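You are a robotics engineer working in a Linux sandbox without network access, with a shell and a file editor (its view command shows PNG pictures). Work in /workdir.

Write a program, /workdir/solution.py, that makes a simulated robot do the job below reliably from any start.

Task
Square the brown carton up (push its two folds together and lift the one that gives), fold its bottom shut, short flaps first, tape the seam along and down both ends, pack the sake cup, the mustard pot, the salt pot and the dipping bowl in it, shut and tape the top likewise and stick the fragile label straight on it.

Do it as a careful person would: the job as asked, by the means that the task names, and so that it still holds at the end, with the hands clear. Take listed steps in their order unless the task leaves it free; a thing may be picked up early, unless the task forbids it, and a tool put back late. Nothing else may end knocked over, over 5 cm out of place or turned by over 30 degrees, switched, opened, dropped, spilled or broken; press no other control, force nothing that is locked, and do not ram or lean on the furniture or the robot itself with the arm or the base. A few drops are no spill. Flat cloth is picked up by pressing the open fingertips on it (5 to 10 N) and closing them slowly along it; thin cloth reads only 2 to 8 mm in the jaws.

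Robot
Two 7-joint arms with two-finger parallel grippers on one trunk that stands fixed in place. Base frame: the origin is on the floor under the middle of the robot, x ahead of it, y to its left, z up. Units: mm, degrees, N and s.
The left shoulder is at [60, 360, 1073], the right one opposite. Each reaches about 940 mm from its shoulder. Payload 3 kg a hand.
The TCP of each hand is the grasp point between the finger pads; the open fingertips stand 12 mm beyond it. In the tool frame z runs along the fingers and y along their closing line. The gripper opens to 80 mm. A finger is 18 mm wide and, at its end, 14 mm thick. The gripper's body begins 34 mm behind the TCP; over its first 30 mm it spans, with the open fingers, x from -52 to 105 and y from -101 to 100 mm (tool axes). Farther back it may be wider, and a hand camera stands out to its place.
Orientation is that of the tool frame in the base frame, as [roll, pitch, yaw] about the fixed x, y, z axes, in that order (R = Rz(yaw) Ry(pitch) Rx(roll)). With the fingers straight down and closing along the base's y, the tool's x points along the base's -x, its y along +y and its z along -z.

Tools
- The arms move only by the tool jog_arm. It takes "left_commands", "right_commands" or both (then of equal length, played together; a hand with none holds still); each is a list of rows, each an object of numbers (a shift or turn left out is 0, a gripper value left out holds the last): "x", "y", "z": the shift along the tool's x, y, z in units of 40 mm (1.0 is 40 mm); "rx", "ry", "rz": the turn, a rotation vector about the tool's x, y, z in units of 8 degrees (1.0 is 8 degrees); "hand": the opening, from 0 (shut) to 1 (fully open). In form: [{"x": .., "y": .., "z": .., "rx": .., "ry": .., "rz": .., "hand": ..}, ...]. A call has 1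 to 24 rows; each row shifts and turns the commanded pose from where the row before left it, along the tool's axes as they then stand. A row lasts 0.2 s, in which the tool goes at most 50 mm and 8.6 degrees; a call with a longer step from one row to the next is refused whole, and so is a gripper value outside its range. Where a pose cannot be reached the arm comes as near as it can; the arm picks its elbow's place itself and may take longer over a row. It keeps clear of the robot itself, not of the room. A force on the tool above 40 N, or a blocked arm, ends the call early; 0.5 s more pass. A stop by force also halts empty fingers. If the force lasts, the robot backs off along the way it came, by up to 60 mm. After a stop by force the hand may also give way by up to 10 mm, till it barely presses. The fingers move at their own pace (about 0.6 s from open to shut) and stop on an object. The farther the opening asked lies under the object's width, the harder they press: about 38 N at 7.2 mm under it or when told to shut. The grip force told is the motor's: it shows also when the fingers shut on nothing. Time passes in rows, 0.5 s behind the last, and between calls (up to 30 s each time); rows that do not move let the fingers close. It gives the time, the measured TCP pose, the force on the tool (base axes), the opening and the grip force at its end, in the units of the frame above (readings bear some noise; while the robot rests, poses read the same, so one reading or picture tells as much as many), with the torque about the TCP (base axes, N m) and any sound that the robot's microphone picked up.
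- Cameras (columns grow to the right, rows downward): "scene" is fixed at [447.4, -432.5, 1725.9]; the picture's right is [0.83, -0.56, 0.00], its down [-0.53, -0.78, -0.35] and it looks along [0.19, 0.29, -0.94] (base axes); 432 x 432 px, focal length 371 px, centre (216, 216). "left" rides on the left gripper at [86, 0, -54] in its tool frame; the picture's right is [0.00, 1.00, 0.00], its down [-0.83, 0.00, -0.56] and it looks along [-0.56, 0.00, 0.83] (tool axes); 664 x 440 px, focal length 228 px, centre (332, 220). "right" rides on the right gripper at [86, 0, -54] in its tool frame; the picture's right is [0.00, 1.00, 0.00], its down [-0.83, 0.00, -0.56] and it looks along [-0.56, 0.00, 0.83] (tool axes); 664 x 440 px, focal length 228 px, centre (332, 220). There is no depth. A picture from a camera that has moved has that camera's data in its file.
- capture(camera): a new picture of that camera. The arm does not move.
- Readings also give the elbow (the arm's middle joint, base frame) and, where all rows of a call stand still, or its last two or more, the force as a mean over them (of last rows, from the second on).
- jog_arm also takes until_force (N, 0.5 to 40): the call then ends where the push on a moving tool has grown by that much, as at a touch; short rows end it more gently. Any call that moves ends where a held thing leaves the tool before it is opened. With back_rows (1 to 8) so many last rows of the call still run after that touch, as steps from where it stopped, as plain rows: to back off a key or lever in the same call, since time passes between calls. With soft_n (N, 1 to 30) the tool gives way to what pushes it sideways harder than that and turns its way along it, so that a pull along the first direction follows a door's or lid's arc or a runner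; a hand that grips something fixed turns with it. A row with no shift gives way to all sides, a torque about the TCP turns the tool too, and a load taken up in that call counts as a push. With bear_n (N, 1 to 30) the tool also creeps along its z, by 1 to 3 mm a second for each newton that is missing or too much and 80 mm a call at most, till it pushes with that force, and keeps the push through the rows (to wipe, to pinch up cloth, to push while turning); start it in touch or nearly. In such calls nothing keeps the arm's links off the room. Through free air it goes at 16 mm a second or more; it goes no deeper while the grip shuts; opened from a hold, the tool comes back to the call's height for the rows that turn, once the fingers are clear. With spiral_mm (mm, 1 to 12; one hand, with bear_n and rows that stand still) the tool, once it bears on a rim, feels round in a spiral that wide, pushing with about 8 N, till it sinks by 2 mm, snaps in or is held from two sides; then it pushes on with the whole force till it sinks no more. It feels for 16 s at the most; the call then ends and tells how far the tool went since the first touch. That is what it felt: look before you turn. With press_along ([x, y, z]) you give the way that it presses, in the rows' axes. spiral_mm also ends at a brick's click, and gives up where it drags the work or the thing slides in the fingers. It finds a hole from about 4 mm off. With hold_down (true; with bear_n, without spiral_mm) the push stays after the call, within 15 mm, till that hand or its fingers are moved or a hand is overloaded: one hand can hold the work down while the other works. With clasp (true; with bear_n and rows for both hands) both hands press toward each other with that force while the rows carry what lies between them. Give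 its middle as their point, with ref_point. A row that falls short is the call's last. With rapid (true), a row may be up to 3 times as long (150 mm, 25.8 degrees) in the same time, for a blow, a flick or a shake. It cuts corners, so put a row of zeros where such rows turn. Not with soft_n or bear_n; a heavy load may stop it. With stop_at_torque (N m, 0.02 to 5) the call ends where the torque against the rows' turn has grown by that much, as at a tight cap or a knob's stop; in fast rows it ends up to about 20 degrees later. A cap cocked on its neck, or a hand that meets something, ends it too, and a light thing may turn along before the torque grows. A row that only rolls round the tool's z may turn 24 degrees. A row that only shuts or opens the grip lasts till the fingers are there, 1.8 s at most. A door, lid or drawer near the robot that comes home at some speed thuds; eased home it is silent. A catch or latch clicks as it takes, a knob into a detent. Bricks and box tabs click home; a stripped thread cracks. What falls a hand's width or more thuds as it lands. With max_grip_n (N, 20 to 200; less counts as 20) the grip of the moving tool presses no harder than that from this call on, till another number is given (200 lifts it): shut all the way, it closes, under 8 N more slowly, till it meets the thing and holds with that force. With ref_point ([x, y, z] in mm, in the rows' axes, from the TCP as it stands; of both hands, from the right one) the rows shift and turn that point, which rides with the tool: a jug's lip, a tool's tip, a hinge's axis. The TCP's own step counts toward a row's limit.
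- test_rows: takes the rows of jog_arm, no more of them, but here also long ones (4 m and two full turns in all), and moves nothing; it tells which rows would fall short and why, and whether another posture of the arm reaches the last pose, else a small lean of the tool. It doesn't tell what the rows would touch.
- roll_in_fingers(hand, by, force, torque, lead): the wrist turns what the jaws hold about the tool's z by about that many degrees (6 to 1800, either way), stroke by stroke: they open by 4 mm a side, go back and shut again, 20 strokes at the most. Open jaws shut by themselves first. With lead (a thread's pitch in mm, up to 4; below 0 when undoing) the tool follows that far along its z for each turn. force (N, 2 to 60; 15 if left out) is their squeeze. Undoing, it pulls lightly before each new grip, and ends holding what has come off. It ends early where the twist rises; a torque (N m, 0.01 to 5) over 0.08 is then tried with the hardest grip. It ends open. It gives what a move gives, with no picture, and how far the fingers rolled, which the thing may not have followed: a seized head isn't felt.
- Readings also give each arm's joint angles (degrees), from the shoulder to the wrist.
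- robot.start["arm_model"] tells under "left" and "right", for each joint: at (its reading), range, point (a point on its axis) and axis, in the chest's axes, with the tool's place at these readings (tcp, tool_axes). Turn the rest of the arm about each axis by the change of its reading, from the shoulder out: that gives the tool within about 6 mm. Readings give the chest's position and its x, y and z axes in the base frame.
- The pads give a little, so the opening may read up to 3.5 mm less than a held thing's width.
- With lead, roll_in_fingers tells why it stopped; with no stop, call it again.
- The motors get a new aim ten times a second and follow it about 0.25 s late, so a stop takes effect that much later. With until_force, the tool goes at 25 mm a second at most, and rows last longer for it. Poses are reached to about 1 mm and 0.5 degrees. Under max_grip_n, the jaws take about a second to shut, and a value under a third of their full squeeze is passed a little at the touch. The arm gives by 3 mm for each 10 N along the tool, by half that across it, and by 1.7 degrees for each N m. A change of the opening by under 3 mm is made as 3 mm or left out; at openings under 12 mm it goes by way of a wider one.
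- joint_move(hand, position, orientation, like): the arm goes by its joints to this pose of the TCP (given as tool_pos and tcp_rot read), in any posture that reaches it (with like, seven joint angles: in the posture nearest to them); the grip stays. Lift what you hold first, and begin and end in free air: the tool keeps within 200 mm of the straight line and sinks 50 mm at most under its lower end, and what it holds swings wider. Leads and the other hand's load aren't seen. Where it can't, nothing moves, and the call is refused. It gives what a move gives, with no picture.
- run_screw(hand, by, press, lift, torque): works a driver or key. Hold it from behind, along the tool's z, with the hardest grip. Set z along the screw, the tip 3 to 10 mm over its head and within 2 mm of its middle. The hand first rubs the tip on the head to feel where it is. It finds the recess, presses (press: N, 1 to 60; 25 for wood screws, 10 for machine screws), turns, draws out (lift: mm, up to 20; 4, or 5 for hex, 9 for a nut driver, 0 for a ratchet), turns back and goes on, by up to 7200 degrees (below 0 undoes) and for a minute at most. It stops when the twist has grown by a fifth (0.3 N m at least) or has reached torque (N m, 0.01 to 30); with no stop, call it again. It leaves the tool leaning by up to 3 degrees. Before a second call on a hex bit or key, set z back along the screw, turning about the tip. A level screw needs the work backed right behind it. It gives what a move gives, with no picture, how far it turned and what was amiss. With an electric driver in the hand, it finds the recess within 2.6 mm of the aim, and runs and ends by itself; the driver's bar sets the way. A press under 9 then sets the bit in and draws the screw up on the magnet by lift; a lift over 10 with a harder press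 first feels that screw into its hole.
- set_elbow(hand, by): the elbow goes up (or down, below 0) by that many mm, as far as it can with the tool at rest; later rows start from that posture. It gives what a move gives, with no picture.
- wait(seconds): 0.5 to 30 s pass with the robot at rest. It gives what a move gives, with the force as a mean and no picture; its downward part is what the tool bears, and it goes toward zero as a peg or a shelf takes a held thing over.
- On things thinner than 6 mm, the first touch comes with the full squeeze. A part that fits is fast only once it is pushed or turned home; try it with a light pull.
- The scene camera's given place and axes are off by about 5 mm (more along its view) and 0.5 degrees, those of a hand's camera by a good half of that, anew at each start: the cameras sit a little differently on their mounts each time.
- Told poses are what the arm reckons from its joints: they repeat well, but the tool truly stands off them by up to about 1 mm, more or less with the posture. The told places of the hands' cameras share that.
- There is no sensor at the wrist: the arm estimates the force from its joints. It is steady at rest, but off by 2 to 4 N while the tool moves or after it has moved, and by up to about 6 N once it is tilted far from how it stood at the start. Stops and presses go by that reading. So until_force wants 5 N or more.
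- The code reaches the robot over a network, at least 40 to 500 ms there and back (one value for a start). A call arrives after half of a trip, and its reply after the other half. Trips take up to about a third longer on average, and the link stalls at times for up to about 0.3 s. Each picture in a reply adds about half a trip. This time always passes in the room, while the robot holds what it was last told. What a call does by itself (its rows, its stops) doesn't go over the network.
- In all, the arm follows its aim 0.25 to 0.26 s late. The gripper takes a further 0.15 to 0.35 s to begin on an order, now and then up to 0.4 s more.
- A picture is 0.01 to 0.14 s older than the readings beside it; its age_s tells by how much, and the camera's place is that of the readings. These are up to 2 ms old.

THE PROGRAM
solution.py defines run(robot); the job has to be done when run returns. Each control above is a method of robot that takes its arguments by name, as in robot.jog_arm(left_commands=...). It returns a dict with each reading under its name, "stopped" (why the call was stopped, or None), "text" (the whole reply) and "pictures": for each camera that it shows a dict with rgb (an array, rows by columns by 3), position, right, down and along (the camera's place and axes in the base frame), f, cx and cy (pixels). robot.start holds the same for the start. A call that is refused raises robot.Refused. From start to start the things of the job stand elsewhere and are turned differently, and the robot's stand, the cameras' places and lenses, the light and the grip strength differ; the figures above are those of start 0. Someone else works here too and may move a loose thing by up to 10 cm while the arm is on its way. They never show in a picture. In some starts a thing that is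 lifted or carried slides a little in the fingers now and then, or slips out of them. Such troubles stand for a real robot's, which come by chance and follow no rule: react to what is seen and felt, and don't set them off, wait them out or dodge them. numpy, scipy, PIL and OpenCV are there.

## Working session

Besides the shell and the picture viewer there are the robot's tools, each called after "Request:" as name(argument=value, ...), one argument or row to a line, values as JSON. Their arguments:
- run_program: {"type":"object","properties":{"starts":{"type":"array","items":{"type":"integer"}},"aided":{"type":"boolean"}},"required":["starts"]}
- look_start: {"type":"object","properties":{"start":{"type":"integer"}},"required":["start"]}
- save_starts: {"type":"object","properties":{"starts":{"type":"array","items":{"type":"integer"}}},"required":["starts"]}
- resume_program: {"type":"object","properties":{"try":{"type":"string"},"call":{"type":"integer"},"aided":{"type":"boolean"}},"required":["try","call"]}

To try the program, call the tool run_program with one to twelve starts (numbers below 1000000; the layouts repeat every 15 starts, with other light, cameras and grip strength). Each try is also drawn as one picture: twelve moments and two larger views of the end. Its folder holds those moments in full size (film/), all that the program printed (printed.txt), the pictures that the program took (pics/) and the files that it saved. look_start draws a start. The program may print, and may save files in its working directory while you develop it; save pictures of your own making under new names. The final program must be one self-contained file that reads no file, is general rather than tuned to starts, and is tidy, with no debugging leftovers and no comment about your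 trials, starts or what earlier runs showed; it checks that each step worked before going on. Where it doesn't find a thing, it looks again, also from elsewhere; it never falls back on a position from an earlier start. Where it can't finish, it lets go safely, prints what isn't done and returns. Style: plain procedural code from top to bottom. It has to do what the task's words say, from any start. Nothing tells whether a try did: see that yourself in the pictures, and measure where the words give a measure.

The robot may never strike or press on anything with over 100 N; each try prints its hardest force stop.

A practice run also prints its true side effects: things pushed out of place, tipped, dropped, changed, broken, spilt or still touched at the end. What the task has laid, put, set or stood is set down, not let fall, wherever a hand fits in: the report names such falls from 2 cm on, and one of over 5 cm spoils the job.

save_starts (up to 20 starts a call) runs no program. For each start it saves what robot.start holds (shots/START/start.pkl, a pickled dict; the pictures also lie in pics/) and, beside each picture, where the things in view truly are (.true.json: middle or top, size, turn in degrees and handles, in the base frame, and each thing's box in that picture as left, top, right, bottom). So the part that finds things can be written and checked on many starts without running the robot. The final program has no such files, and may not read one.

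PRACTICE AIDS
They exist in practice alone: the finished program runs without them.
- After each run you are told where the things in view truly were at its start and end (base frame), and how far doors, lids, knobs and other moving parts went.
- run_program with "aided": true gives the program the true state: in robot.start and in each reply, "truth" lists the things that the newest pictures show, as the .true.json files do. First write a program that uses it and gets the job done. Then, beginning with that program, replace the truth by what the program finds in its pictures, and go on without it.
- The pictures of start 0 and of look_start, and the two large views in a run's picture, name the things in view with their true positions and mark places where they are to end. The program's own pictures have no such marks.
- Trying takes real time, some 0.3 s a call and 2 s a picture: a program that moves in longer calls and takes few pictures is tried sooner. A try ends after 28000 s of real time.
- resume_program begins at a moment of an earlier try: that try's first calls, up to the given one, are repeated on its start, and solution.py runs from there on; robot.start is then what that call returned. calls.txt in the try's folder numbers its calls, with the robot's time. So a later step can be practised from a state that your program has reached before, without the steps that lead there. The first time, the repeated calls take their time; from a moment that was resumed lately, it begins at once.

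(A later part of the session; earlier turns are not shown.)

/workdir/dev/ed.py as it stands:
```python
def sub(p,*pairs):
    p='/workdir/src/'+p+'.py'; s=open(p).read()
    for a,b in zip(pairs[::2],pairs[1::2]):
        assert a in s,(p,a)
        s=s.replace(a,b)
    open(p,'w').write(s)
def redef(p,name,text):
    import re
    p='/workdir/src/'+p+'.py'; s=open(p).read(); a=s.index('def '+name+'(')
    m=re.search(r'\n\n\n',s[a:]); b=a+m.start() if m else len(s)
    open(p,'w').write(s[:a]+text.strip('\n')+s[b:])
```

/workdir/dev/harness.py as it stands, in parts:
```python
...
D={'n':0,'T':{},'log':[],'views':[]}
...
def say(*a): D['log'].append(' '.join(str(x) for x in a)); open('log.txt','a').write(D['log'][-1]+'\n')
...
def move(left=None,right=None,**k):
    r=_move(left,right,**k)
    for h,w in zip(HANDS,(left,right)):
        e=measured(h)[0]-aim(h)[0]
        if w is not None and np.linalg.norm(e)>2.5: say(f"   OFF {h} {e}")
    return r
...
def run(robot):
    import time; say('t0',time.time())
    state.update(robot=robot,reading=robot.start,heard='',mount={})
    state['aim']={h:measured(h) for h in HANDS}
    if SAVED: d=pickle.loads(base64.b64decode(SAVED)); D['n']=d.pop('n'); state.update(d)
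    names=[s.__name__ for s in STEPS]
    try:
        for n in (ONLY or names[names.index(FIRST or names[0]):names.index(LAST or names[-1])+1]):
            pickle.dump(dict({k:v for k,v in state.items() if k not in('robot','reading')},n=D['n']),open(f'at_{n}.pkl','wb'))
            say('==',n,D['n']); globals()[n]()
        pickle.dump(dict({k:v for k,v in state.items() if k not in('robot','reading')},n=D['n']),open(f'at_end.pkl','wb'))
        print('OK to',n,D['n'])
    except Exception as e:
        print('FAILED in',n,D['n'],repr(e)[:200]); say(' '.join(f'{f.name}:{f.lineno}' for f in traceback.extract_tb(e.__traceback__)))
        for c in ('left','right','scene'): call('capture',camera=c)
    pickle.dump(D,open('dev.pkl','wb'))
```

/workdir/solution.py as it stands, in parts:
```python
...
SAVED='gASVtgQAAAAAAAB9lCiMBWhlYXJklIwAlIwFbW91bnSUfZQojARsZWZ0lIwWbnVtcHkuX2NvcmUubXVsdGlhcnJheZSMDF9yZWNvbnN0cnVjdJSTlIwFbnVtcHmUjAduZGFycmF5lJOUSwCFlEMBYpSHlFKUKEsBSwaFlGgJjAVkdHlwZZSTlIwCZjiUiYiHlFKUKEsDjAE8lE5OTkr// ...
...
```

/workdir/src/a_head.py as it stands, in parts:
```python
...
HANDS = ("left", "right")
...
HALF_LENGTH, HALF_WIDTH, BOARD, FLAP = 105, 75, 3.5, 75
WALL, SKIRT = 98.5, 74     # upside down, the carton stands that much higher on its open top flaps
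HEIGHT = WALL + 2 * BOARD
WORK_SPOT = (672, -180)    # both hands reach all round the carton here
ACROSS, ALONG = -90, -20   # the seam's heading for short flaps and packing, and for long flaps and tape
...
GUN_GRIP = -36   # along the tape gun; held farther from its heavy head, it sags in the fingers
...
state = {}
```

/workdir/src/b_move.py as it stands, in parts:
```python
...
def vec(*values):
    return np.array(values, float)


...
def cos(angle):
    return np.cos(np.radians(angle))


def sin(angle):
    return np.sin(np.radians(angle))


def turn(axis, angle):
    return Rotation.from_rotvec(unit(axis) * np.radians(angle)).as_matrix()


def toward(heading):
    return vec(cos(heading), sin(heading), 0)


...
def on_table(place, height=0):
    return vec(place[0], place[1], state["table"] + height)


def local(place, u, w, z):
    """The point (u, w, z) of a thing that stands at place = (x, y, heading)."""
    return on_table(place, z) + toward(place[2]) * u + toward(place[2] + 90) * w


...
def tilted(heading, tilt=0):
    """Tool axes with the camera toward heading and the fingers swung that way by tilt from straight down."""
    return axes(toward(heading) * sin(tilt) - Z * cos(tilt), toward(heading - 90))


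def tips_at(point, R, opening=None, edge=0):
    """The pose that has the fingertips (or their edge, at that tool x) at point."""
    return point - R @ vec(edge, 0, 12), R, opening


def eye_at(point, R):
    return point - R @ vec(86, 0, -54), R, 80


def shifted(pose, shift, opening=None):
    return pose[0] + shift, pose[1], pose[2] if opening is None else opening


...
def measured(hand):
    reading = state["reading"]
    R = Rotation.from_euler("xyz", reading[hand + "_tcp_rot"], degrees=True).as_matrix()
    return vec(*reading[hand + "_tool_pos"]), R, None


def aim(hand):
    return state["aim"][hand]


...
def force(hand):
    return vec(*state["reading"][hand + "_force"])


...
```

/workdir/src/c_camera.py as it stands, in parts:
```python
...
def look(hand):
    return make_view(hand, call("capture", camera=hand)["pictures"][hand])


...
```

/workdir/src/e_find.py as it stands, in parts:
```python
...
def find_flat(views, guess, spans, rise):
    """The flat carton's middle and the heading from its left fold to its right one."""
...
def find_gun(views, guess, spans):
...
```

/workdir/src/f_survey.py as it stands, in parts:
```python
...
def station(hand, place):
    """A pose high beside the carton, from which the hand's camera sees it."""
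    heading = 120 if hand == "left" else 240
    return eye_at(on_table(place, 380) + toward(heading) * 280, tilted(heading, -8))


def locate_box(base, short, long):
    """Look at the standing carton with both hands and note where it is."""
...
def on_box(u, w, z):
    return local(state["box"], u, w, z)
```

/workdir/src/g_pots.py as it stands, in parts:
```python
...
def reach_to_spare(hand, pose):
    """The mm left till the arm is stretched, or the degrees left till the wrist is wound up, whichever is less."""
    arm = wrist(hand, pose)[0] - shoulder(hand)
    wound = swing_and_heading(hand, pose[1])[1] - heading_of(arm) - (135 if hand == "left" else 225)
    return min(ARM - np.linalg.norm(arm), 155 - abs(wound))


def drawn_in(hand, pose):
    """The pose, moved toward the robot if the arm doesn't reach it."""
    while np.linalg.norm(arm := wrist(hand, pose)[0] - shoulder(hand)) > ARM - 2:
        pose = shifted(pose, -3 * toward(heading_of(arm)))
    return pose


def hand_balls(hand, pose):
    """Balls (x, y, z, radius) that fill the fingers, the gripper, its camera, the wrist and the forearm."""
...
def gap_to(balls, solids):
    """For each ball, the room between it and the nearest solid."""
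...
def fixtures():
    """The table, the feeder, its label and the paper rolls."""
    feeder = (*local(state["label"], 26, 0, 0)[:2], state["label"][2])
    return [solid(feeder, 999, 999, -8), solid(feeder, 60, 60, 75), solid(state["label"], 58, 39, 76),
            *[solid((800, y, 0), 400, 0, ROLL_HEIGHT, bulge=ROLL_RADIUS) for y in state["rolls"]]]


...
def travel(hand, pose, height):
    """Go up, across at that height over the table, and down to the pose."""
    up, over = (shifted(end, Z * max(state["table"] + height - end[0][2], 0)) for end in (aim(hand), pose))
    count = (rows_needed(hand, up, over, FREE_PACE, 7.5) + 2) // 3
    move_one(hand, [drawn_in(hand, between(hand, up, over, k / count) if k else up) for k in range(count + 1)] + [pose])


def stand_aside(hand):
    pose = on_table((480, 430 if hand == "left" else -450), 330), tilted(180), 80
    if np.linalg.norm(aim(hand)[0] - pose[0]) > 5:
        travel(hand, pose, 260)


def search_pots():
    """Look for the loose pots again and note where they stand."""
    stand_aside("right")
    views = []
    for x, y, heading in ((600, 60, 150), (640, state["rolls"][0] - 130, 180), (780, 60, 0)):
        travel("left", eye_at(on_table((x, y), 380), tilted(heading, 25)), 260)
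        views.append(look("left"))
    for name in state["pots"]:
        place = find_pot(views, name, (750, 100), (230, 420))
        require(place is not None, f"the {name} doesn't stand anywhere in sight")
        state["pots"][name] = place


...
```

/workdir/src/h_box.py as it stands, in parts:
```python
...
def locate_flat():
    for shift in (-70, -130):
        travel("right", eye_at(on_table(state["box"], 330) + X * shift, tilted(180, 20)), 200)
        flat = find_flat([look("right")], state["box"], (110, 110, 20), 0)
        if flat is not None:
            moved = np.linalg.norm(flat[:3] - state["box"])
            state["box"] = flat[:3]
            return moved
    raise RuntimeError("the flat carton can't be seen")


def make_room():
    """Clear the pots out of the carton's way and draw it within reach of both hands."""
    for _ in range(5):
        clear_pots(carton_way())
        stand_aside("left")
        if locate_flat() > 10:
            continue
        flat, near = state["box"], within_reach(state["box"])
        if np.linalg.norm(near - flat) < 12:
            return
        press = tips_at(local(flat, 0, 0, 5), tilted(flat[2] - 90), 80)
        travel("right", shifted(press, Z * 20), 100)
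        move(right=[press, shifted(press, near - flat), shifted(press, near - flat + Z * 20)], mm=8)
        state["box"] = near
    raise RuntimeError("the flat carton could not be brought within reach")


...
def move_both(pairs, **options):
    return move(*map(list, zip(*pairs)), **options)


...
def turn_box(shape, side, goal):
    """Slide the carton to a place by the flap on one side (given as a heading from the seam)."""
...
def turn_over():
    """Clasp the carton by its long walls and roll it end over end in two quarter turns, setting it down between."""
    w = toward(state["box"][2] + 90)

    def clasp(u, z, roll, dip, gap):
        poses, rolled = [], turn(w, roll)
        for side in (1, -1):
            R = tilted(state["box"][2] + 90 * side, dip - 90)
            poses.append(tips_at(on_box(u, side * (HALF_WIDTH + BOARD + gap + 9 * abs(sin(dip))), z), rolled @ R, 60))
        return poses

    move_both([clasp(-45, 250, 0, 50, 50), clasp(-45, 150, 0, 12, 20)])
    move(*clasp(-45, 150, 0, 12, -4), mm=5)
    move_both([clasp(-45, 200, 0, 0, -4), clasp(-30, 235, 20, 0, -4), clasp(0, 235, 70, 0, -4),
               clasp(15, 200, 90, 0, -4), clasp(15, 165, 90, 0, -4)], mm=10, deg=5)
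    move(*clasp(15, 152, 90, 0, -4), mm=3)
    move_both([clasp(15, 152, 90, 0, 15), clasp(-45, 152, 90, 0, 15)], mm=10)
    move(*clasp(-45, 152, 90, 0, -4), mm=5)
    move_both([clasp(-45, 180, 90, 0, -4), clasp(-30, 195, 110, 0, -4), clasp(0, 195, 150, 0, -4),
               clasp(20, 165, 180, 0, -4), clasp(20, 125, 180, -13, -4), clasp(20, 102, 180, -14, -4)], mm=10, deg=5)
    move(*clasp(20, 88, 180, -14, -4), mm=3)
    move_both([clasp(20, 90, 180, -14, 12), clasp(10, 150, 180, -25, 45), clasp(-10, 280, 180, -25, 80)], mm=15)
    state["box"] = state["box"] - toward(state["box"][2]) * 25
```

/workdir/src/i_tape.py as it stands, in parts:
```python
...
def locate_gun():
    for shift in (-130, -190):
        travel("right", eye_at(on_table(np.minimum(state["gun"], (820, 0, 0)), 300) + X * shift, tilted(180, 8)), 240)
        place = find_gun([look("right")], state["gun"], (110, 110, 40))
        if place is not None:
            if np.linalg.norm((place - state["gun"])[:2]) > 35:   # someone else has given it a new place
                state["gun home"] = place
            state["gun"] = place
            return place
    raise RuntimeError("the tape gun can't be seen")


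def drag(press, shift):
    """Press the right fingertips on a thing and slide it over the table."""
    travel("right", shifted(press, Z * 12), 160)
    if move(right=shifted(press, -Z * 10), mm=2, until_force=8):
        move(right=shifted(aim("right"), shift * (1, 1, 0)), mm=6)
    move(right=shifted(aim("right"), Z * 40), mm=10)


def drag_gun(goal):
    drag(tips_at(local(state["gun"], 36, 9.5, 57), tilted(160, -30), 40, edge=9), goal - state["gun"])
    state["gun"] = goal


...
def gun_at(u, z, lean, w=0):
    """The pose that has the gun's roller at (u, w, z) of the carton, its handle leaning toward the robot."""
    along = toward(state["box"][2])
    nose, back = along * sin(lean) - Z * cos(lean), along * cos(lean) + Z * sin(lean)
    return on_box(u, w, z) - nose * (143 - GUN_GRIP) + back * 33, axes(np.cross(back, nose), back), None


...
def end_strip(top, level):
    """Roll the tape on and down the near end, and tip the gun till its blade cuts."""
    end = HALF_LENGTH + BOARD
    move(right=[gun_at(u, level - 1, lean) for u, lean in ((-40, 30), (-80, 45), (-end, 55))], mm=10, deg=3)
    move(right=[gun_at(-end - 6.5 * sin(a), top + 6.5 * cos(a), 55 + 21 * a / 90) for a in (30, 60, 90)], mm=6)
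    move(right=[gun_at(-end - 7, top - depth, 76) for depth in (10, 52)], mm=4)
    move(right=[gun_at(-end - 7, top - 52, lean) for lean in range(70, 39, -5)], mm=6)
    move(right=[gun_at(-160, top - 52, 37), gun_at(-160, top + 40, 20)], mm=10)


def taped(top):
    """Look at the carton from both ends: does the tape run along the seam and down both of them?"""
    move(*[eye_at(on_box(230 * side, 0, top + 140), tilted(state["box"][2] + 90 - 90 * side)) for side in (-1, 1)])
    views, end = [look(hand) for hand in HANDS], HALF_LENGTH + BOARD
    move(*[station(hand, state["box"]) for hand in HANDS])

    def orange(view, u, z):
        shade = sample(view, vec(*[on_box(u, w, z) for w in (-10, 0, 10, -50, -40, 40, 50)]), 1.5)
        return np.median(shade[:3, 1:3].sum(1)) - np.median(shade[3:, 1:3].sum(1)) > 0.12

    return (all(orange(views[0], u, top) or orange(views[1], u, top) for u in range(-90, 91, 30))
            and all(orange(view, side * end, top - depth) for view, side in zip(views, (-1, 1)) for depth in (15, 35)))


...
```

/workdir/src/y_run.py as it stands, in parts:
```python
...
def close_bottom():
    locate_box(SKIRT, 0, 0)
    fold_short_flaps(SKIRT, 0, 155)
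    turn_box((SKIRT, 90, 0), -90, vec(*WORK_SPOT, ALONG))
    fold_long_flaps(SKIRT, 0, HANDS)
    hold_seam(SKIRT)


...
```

View /workdir/v/a.png

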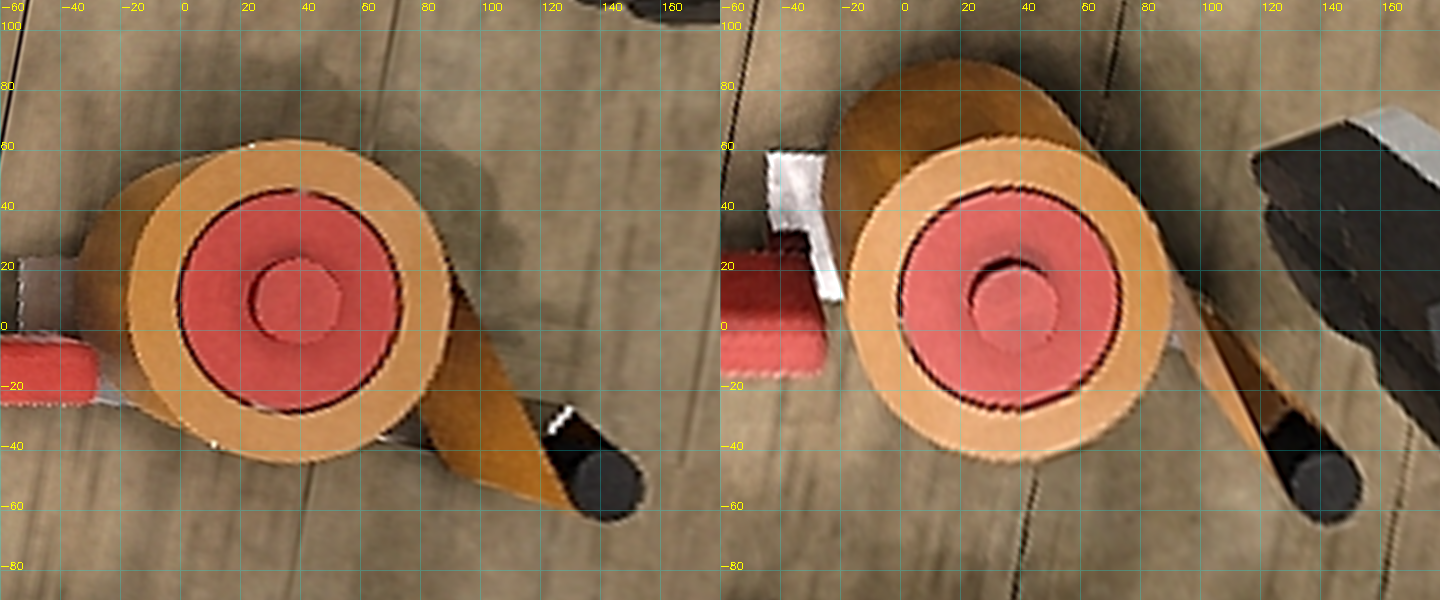

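```bash
cd /workdir/dev; cat > x3.py <<'E'

def roller():
    p,R,_=measured("right"); r=p+R[:,0]*0
    nose=np.cross(R[:,2],R[:,1]); r=p+nose*(143-GUN_GRIP)-R[:,1]*33
    a=toward(state["box"][2]); d=r-on_box(0,0,0); f=force("right")
    say(f"   roller u={d@a+108.5:.1f} z={d[2]-SKIRT-HEIGHT:.1f} Fu={f@a:.1f} Fz={f[2]:.1f} T={state['reading']['right_torque']}")

def xgun():
    state["aim"]={h:measured(h) for h in HANDS}
    top=SKIRT+HEIGHT; level=185+3.6; end=108.5
    roller()
    for u, lean in ((-40, 30), (-80, 45), (-end, 55)):
        move(right=gun_at(u, level - 1, lean), mm=10, deg=3); roller()
    top+=3.6
    for a in (30,60,90):
        move(right=gun_at(-end - 6.5 * sin(a), top + 6.5 * cos(a), 55 + 21 * a / 90), mm=6); roller()
    look("left")
    for depth in (3,6,10):
        move(right=gun_at(-end - 7, top - depth, 76), mm=4); roller()
    look("left"); look("right")
E
./build from=056_start11:tape_bottom add=x3.py only=xgun
```

```text
resume 056_start11 call 93
built 1388
```

Request:
resume_program(
  try="056_start11",
  call=115,
  aided=true,
)

```text
start 11: the program ran to its end; ended at 373 s after 12 calls; force stops 0; side effects: pk carton back bottom is still touched; pk gun is still touched; picture: runs/058_start11/film.png
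truly, at the start (base frame, mm): brown carton middle [687.0, -265.0, 742.0], turned -99.0 degrees; sake cup middle [650.0, 71.0, 760.0], turned 91.0 degrees; brown carton inside top [643.0, -258.0, 818.0], turned -99.0 degrees; mustard pot middle [824.0, -88.0, 761.0], turned 101.0 degrees; salt pot middle [781.0, -2.0, 759.0], turned -56.0 degrees; dipping bowl middle [711.0, 185.0, 757.0], turned 124.0 degrees; fragile label middle [899.0, 46.0, 815.0], turned -91.0 degrees; brown carton back bottom flap middle [575.0, -399.0, 751.0], turned to 0.0 degrees (shut 90.0, open 0.0); brown carton front bottom flap middle [599.0, -251.0, 742.0], turned to 0.0 degrees (shut 90.0, open 0.0); brown carton left bottom flap middle [608.0, -222.0, 748.0], turned to 0.0 degrees (shut 90.0, open 0.0); brown carton back wall middle [663.0, -413.0, 751.0], turned to 178.0 degrees (shut 90.0, open 0.0); brown carton left wall middle [692.0, -235.0, 748.0], turned to 2.0 degrees (shut 90.0, open 0.0); brown carton left top flap middle [775.0, -249.0, 748.0], turned to 0.0 degrees (shut 90.0, open 0.0); brown carton back top flap middle [751.0, -427.0, 751.0], turned to 0.0 degrees (shut 90.0, open 0.0); brown carton front top flap middle [775.0, -279.0, 742.0], turned to 0.0 degrees (shut 90.0, open 0.0); label feeder middle [925.0, 46.0, 777.0], turned -91.0 degrees
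truly, at the end (base frame, mm): brown carton middle [644.0, -252.0, 866.0], turned -20.0 degrees; sake cup middle [650.0, 71.0, 760.0], turned 91.0 degrees; brown carton inside top [670.0, -180.0, 911.0], turned -20.0 degrees; mustard pot middle [761.0, 96.0, 761.0], turned 132.0 degrees; dipping bowl middle [711.0, 185.0, 757.0], turned 124.0 degrees; fragile label middle [899.0, 46.0, 815.0], turned -91.0 degrees; brown carton back bottom flap middle [684.0, -144.0, 917.0], turned to 90.0 degrees (shut 90.0, open 0.0); red tape gun middle [441.0, -98.0, 994.0], turned -20.0 degrees; brown carton back wall middle [697.0, -108.0, 866.0], turned to 90.4 degrees (shut 90.0, open 0.0); brown carton right bottom flap middle [735.0, -203.0, 913.0], turned to 89.8 degrees (shut 90.0, open 0.0); brown carton left bottom flap middle [606.0, -157.0, 913.0], turned to 89.8 degrees (shut 90.0, open 0.0); brown carton front bottom flap middle [657.0, -216.0, 917.0], turned to 90.1 degrees (shut 90.0, open 0.0); brown carton right wall middle [771.0, -216.0, 866.0], turned to 89.6 degrees (shut 90.0, open 0.0); brown carton left wall middle [570.0, -144.0, 866.0], turned to 89.6 degrees (shut 90.0, open 0.0); brown carton back top flap middle [697.0, -109.0, 778.0], turned to 1.1 degrees (shut 90.0, open 0.0); brown carton left top flap middle [570.0, -144.0, 782.0], turned to 0.0 degrees (shut 90.0, open 0.0)
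truly, parts that move: brown carton back bottom flap turns from 90 (shut) to 0 (open) degrees: 0 at the start, -0.1 to 90.3 on the way, 90 at the end; brown carton front bottom flap turns from 90 (shut) to 0 (open) degrees: 0 at the start, 0 to 90.3 on the way, 90.1 at the end; brown carton left bottom flap turns from 90 (shut) to 0 (open) degrees: 0 at the start, 0 to 145.4 on the way, 89.8 at the end; brown carton back wall turns from 90 (shut) to 0 (open) degrees: 178 at the start, 45.4 to 178 on the way, 90.4 at the end; brown carton left wall turns from 90 (shut) to 0 (open) degrees: 2 at the start, 2 to 134.6 on the way, 89.6 at the end; brown carton left top flap turns from 90 (shut) to 0 (open) degrees: 0 at the start, 0 to 0 on the way, 0 at the end; brown carton back top flap turns from 90 (shut) to 0 (open) degrees: 0 at the start, 0 to 1.6 on the way, 1.1 at the end; brown carton front top flap turns from 90 (shut) to 0 (open) degrees: 0 at the start, 0 to 1.7 on the way, 0.8 at the end
OK to xgun 105
```

```bash
cd /workdir; W=130 dev/lg 058 | grep -v OFF; ls runs/058*/pics | tail -8
```

```text
t0 1798761465.40821
== xgun 93
roller u=111.1 z=9.4 Fu=0.7 Fz=10.8 T=[-0.46, -0.41, -0.24]
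94 xgun:5 R[1,-3,6]w22 heard: rip C[643,-252,866]/-20/90 lw=90 bowl[711,185,757] labe[899,46,815]/-91 must[761,96,761] gun[608,-15
roller u=70.8 z=8.6 Fu=1.7 Fz=6.0 T=[-0.38, -0.73, -0.26]
95 xgun:5 R[-1,-4,4]w22 heard: rip, rip gun[534,-131,1065]/-20t90
roller u=29.7 z=8.1 Fu=0.6 Fz=4.2 T=[-0.55, -0.67, -0.22]
96 xgun:5 R[-3,-2,3]w22 heard: rip gun[484,-113,1049]/-20t90
roller u=-4.2 z=4.1 Fu=-2.2 Fz=2.7 T=[-0.18, -0.09, -0.12]
97 xgun:8 R[0,-3,-1]w22 gun[468,-107,1038]/-20t90
roller u=-6.1 z=5.2 Fu=1.1 Fz=-0.9 T=[-0.33, 0.12, -0.23]
98 xgun:8 R[-1,-2,-1]w22 gun[455,-102,1023]/-20t90
roller u=-7.2 z=3.3 Fu=-0.7 Fz=-0.6 T=[-0.47, 0.08, -0.27]
99 xgun:8 R[-4,-3,0]w22 gun[442,-98,1005]/-20t90
roller u=-8.7 z=1.0 Fu=-2.8 Fz=0.3 T=[-0.29, -0.21, -0.21]
101 xgun:11 R[-4,-1,-1]w22 heard: rip gun[441,-97,1002]/-20t90
roller u=-10.6 z=-3.8 Fu=-3.6 Fz=-0.7 T=[-0.22, 0.14, -0.2]
102 xgun:11 R[-5,-1,-2]w22 gun[441,-97,998]/-20t90
roller u=-10.7 z=-8.0 Fu=-4.0 Fz=-2.2 T=[-0.16, 0.22, -0.24]
103 xgun:11 R[-4,-1,-1]w22 gun[441,-98,994]/-20t90
roller u=-10.6 z=-11.9 Fu=-3.7 Fz=-1.4 T=[-0.17, 0.3, -0.3]
154_left.json
154_left.png
158_left.json
158_left.png
159_right.json
159_right.png
```

```bash
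cd /workdir/dev; python3 - <<'E'
s=open('build').read()
a=s.index("    r,st,*f=o['from']"); b=s.index("if 'add' in o")
s=s[:a]+"""    r,st,*f=o['from'].split(':'); first=f[0] if f else st; saved=[]
    for p in sorted(p for x in r.split(',') for p in glob.glob(f'/workdir/runs/{x}'+('' if '_' in x else '*')+f'/at_{st}.pkl')):
        b=open(p,'rb').read(); saved.append(base64.b64encode(b).decode()); print('resume',p.split('/')[-2],'call',pickle.loads(b)['n'])
"""+s[b:]
open('build','w').write(s)
s=open('harness.py').read()
s=s.replace("if SAVED: d=pickle.loads(base64.b64decode(SAVED)); D['n']","if SAVED: d=min((pickle.loads(base64.b64decode(x)) for x in SAVED),key=lambda d:sum(np.linalg.norm(d.get('now',d['aim'])[h][0]-measured(h)[0])*(1 if h=='right' or 'now' in d else .1) for h in HANDS)); say('picked',d['n']); D['n']")
s=s.replace("n=D['n']),open","n=D['n'],now={h:measured(h) for h in HANDS}),open")
open('harness.py','w').write(s)
from ed import *
sub('i_tape','''    move(right=[gun_at(-end - 6.5 * sin(a), top + 6.5 * cos(a), 55 + 21 * a / 90) for a in (30, 60, 90)], mm=6)
    move(right=[gun_at(-end - 7, top - depth, 76) for depth in (10, 52)], mm=4)
    move(right=[gun_at(-end - 7, top - 52, lean) for lean in range(70, 39, -5)], mm=6)
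''','''    move(right=[gun_at(-end - 9 * sin(a), top + 6.5 * cos(a), 55 + 21 * a / 90) for a in (30, 60, 90)], mm=4)
    move(right=[gun_at(-end - off, top - depth, 76) for off, depth in ((9, 6), (4.5, 10))], mm=1)
    move(right=gun_at(-end - 2, top - 52, 76), mm=3)
    move(right=[gun_at(-end - 3, top - 52, lean) for lean in range(70, 39, -5)], mm=6)
''')
E
./build from=056_start2:tape_bottom last=tape_bottom
```

```text
resume 056_start2 call 90
built 1369
```

Request:
resume_program(
  try="056_start2",
  call=90,
  aided=true,
)

```text
start 2: the program ran to its end; ended at 384 s after 36 calls; force stops 0; side effects: none; picture: runs/059_start2/film.png
truly, at the start (base frame, mm): brown carton middle [712.0, -91.0, 742.0], turned -84.0 degrees; sake cup middle [866.0, 35.0, 760.0], turned 104.0 degrees; brown carton inside top [668.0, -95.0, 818.0], turned -84.0 degrees; mustard pot middle [576.0, 194.0, 761.0], turned -72.0 degrees; salt pot middle [733.0, 301.0, 759.0], turned 41.0 degrees; dipping bowl middle [766.0, 90.0, 757.0], turned -19.0 degrees; fragile label middle [887.0, 215.0, 815.0], turned -108.0 degrees; brown carton back bottom flap middle [641.0, -249.0, 751.0], turned to 0.0 degrees (shut 90.0, open 0.0); brown carton back wall middle [729.0, -240.0, 751.0], turned to 178.0 degrees (shut 90.0, open 0.0); brown carton front bottom flap middle [624.0, -100.0, 742.0], turned to 0.0 degrees (shut 90.0, open 0.0); brown carton left bottom flap middle [625.0, -70.0, 748.0], turned to 0.0 degrees (shut 90.0, open 0.0); brown carton back top flap middle [817.0, -230.0, 751.0], turned to 0.0 degrees (shut 90.0, open 0.0); brown carton left wall middle [709.0, -61.0, 748.0], turned to 2.0 degrees (shut 90.0, open 0.0); brown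 carton front top flap middle [801.0, -81.0, 742.0], turned to 0.0 degrees (shut 90.0, open 0.0); brown carton left top flap middle [794.0, -51.0, 748.0], turned to 0.0 degrees (shut 90.0, open 0.0); red tape gun middle [755.0, -463.0, 769.0], turned 10.0 degrees
truly, at the end (base frame, mm): brown carton middle [647.0, -253.0, 866.0], turned -20.0 degrees; sake cup middle [866.0, 35.0, 760.0], turned 104.0 degrees; brown carton inside top [673.0, -180.0, 911.0], turned -20.0 degrees; mustard pot middle [576.0, 194.0, 761.0], turned -72.0 degrees; salt pot middle [733.0, 301.0, 759.0], turned 41.0 degrees; dipping bowl middle [658.0, 121.0, 757.0], turned -18.0 degrees; fragile label middle [887.0, 215.0, 815.0], turned -108.0 degrees; brown carton front bottom flap middle [660.0, -217.0, 917.0], turned to 90.2 degrees (shut 90.0, open 0.0); brown carton left bottom flap middle [611.0, -160.0, 913.0], turned to 90.0 degrees (shut 90.0, open 0.0); brown carton back bottom flap middle [692.0, -146.0, 917.0], turned to 90.3 degrees (shut 90.0, open 0.0); brown carton left wall middle [576.0, -146.0, 866.0], turned to 87.5 degrees (shut 90.0, open 0.0); brown carton back wall middle [705.0, -110.0, 866.0], turned to 92.5 degrees (shut 90.0, open 0.0); brown carton right bottom flap middle [741.0, -203.0, 913.0], turned to 90.0 degrees (shut 90.0, open 0.0); brown carton right wall middle [777.0, -217.0, 866.0], turned to 87.5 degrees (shut 90.0, open 0.0); brown carton front top flap middle [648.0, -252.0, 778.0], turned to 0.6 degrees (shut 90.0, open 0.0); brown carton left top flap middle [576.0, -146.0, 782.0], turned to 0.0 degrees (shut 90.0, open 0.0)
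truly, parts that move: brown carton back bottom flap turns from 90 (shut) to 0 (open) degrees: 0 at the start, -0.9 to 90.3 on the way, 90.3 at the end; brown carton back wall turns from 90 (shut) to 0 (open) degrees: 178 at the start, 45.3 to 178 on the way, 92.5 at the end; brown carton front bottom flap turns from 90 (shut) to 0 (open) degrees: 0 at the start, -0.1 to 90.3 on the way, 90.2 at the end; brown carton left bottom flap turns from 90 (shut) to 0 (open) degrees: 0 at the start, 0 to 146 on the way, 90 at the end; brown carton back top flap turns from 90 (shut) to 0 (open) degrees: 0 at the start, 0 to 1 on the way, 0.8 at the end; brown carton left wall turns from 90 (shut) to 0 (open) degrees: 2 at the start, 2 to 134.7 on the way, 87.5 at the end; brown carton front top flap turns from 90 (shut) to 0 (open) degrees: 0 at the start, 0 to 1.1 on the way, 0.6 at the end; brown carton left top flap turns from 90 (shut) to 0 (open) degrees: 0 at the start, 0 to 0 on the way, 0 at the end
OK to tape_bottom 126
```

```bash
cd /workdir; W=130 dev/lg 059 "begin_strip:9" | grep -vE "lay_gun|tape_seam"; ls runs/059*/pics | tail -8| tr '\n' ' '
```

```text
103 begin_strip:9 R[0,-2,8]w22 heard: rip, rip, rip gun[684,-182,1080]/-20t90
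OFF right [-0. 1.3 2.9]
begin_strip [] -> 186.14
OFF left [-0.2 -1. 6. ]
107 end_strip:3 R[-4,-1,2]w22 heard: rip, rip, rip gun[487,-111,1049]/-20t90
108 end_strip:4 R[-2,-3,-3]w22 C[645,-253,866]/-20/90 gun[442,-95,1001]/-20t89
109 end_strip:5 R[-7,1,-3]w22 heard: rip C[647,-253,866]/-20/90 gun[446,-96,991]/-20t90
110 end_strip:6 R[-8,1,-2]w22 heard: rip, rip C[648,-253,866]/-20/90 gun[447,-97,948]/-20t90
OFF right [-2.1 1.1 -2.1]
111 end_strip:7 R[-7,1,-1]w22 heard: snap lw=88 gun[515,-122,1007]/-21t90
112 end_strip:8 R[-2,0,-3]w22 gun[520,-124,1109]/-21t90
OFF left [ 0.9 -0.5 5.6]
find_box [] -> (([ 676. , -180. , -20.7]), (0.6704559589996734)) true [ 676. -181.5 -20. ]
123 taped:2 L[0,1,2]w80 R[-1,-1,-2]w80
126 taped:4 L[-2,0,1]w80 R[0,-2,-1]w80
taped [] -> True
153_left.json 153_left.png 154_right.json 154_right.png 156_left.json 156_left.png 157_right.json 157_right.png 
```

```bash
cd /workdir; W=230 dev/lg 056_start1 "== open_top" | grep -v "cap " ; dev/jq 056_start1 156 162;  W=230 dev/lg 056_start3 "== open_top" | grep -E "reach|cup|salt|bowl|must"; for s in 1 3; do C=1 N=400 W=200 dev/lg 056_start$s "== square_up" "== open_top" | grep -E "cup\[|salt\[|bowl\[|must\["; done
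```

```text
== open_top 152
153 turn_over:11 L[-1,0,-1]w59 R[1,0,-1]w60
154 turn_over:12 L[1,9,0]w59 R[-4,-8,1]w60 C[647,-248,866]/-21/90
OFF left [3.3 3.9 0.2]
OFF right [-1.9 -3.3 0.5]
155 turn_over:13 L[1,9,-6]w59 R[-4,-8,2]w60 C[640,-245,906]/-17/89
156 turn_over:13 L[2,8,-5]w59 R[-2,-8,3]w60 C[639,-245,860]/67/90
OFF left [ 2.1 4.2 -1.4]
OFF right [-1. -4.1 0.5]
157 turn_over:15 L[2,10,4]w60 R[-4,-12,8]w61 C[640,-244,849]/68/88
OFF left [3.5 4.3 4.6]
OFF right [-0.9 -5.3 1.6]
158 turn_over:16 L[-3,0,-2]w61 R[0,-1,0]w60 C[639,-244,848]/68/88
159 turn_over:17 L[-1,12,0]w61 R[-4,-10,4]w60 C[641,-244,849]/68/88
OFF left [2.9 5.5 1. ]
OFF right [-1.3 -4.3 1. ]
160 turn_over:18 L[-3,12,-2]w62 R[0,-11,1]w60 C[627,-240,866]/158/89
161 turn_over:18 L[-1,8,-3]w61 R[-1,-10,0]w60 C[626,-240,802]/158/89
OFF left [-1.8 5.1 0.5]
OFF right [-1.1 -4.8 -0.5]
162 turn_over:20 L[-2,10,-2]w61 R[0,-9,2]w60 left hand out of reach, row 4 (row 4: joint 2 at its end (1 is at the shoulder); short by 4.0 mm C[626,-239,793]/158/88
run:1362 open_top:1265 turn_over:977 move:1339 move:190 require:120
156 turn_over [11, 83, 26, 36, 64, 84, -25] [-18, 34, 8, 119, 98, 82, -64]
157 turn_over [12, 86, 26, 31, 63, 85, -24] [-18, 36, 8, 118, 98, 82, -65]
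158 turn_over [4, 65, 24, 70, 69, 81, -40] [-18, 30, 8, 130, 98, 83, -70]
159 turn_over [4, 65, 24, 70, 69, 80, -40] [-18, 30, 9, 130, 100, 82, -70]
160 turn_over [14, 86, 21, 28, 68, 88, 68] [-20, 35, 10, 118, 97, 80, 26]
161 turn_over [16, 88, 21, 26, 55, 81, 69] [-15, 37, 8, 117, 93, 67, 28]
162 turn_over [15, 90, 24, 25, 52, 81, 69] [-15, 38, 8, 116, 93, 67, 27]
212 turn_over:18 L[2,6,0]w60 R[-2,-6,0]w60 left hand out of reach, row 7 (row 7: joint 2 at its end (1 is at the shoulder); short by 9.0 mm C[629,-232,804]/158/87
```

```bash
cd /workdir/dev; python3 - <<'E'
from ed import *
sub('g_pots','''def stand_aside(hand):''','''def look_from(hand, point, R):
    travel(hand, drawn_in(hand, eye_at(point, R)), 260)
    return look(hand)


def drag(point, shift):
    """Press the right fingertips on a thing's top at point, and slide it over the table."""
    def room(pose):
        return min(min(reach_to_spare("right", end), *gap_to(hand_balls("right", end), fixtures()[1:]), 15)
                   for end in (pose, shifted(pose, shift)))

    press = max((tips_at(point, tilted(heading, tilt), 40, edge=-9)
                 for tilt in (0, 15, 30, 45, 55) for heading in (*range(180, 391, 15), *range(165, 74, -15))), key=room)
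    travel("right", shifted(press, Z * 12), 160)
    if move(right=shifted(press, -Z * 10), mm=2, until_force=8):
        move(right=shifted(aim("right"), shift), mm=6)
    move(right=shifted(aim("right"), Z * 40), mm=10)


def stand_aside(hand):''','''    views = []
    for x, y, heading in ((600, 60, 150), (640, state["rolls"][0] - 130, 180), (780, 60, 0)):
        travel("left", eye_at(on_table((x, y), 380), tilted(heading, 25)), 260)
        views.append(look("left"))
''','''    views = [look_from("left", on_table((x, y), 380), tilted(heading, 25))
             for x, y, heading in ((600, 60, 150), (640, state["rolls"][0] - 130, 180), (780, 60, 0))]
''')
s=open('../src/i_tape.py').read(); a=s.index('def drag(press'); b=s.index('def drag_gun'); open('../src/i_tape.py','w').write(s[:a]+s[b:])
sub('i_tape','''    drag(tips_at(local(state["gun"], 36, 9.5, 57), tilted(160, -30), 40, edge=9), goal - state["gun"])''','''    drag(local(state["gun"], 36, 9.5, 57), (goal - state["gun"]) * (1, 1, 0))''',
'''        travel("right", eye_at(on_table(np.minimum(state["gun"], (820, 0, 0)), 300) + X * shift, tilted(180, 8)), 240)
        place = find_gun([look("right")], state["gun"], (110, 110, 40))''','''        view = look_from("right", on_table(state["gun"], 300) + X * shift, tilted(180, 8))
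        place = find_gun([view], state["gun"], (110, 110, 40))''',
'''    move(*[eye_at(on_box(230 * side, 0, top + 140), tilted(state["box"][2] + 90 - 90 * side)) for side in (-1, 1)])
    views, end = [look(hand) for hand in HANDS], HALF_LENGTH + BOARD
    move(*[station(hand, state["box"]) for hand in HANDS])
''','''    views, end = [], HALF_LENGTH + BOARD
    for hand, side in zip(HANDS, (-1, 1)):
        views.append(look_from(hand, on_box(230 * side, 0, top + 140), tilted(state["box"][2] + 90 - 90 * side)))
        travel(hand, station(hand, state["box"]), 260)
''')
sub('h_box','''        travel("right", eye_at(on_table(state["box"], 330) + X * shift, tilted(180, 20)), 200)
        flat = find_flat([look("right")], state["box"], (110, 110, 20), 0)''','''        view = look_from("right", on_table(state["box"], 330) + X * shift, tilted(180, 20))
        flat = find_flat([view], state["box"], (110, 110, 20), 0)''',
'''        press = tips_at(local(flat, 0, 0, 5), tilted(flat[2] - 90), 80)
        travel("right", shifted(press, Z * 20), 100)
        move(right=[press, shifted(press, near - flat), shifted(press, near - flat + Z * 20)], mm=8)
''','''        drag(local(flat, 0, 0, 10), near - flat)
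''',
'''    w = toward(state["box"][2] + 90)

    def clasp(u, z, roll, dip, gap):
        poses, rolled = [], turn(w, roll)''','''    def clasp(u, z, roll, dip, gap):
        poses, rolled = [], turn(toward(state["box"][2] + 90), roll)''',
'''    move_both([clasp(-45, 200, 0, 0, -4), clasp(-30''','''    move(*clasp(-45, 160, 0, 10, -4), mm=5)
    state["box"] = vec(*WORK_SPOT, -6)
    move_both([clasp(-45, 200, 0, 0, -4), clasp(-30''')
sub('y_run','''    locate_box(SKIRT, 0, 0)
''','''    turn_box((SKIRT, 0, 0), -90, vec(*WORK_SPOT, ACROSS))
''')
sub('f_survey','''    return eye_at(on_table(place, 380) + toward(heading) * 280, tilted(heading, -8))''','''    return drawn_in(hand, eye_at(on_table(place, 380) + toward(heading) * 280, tilted(heading, -8)))''')
E
./build; nproc; free -g | head -2
```

```text
built 1377
2
               total        used        free      shared  buff/cache   available
Mem:               3           0           3           0           0           3
```

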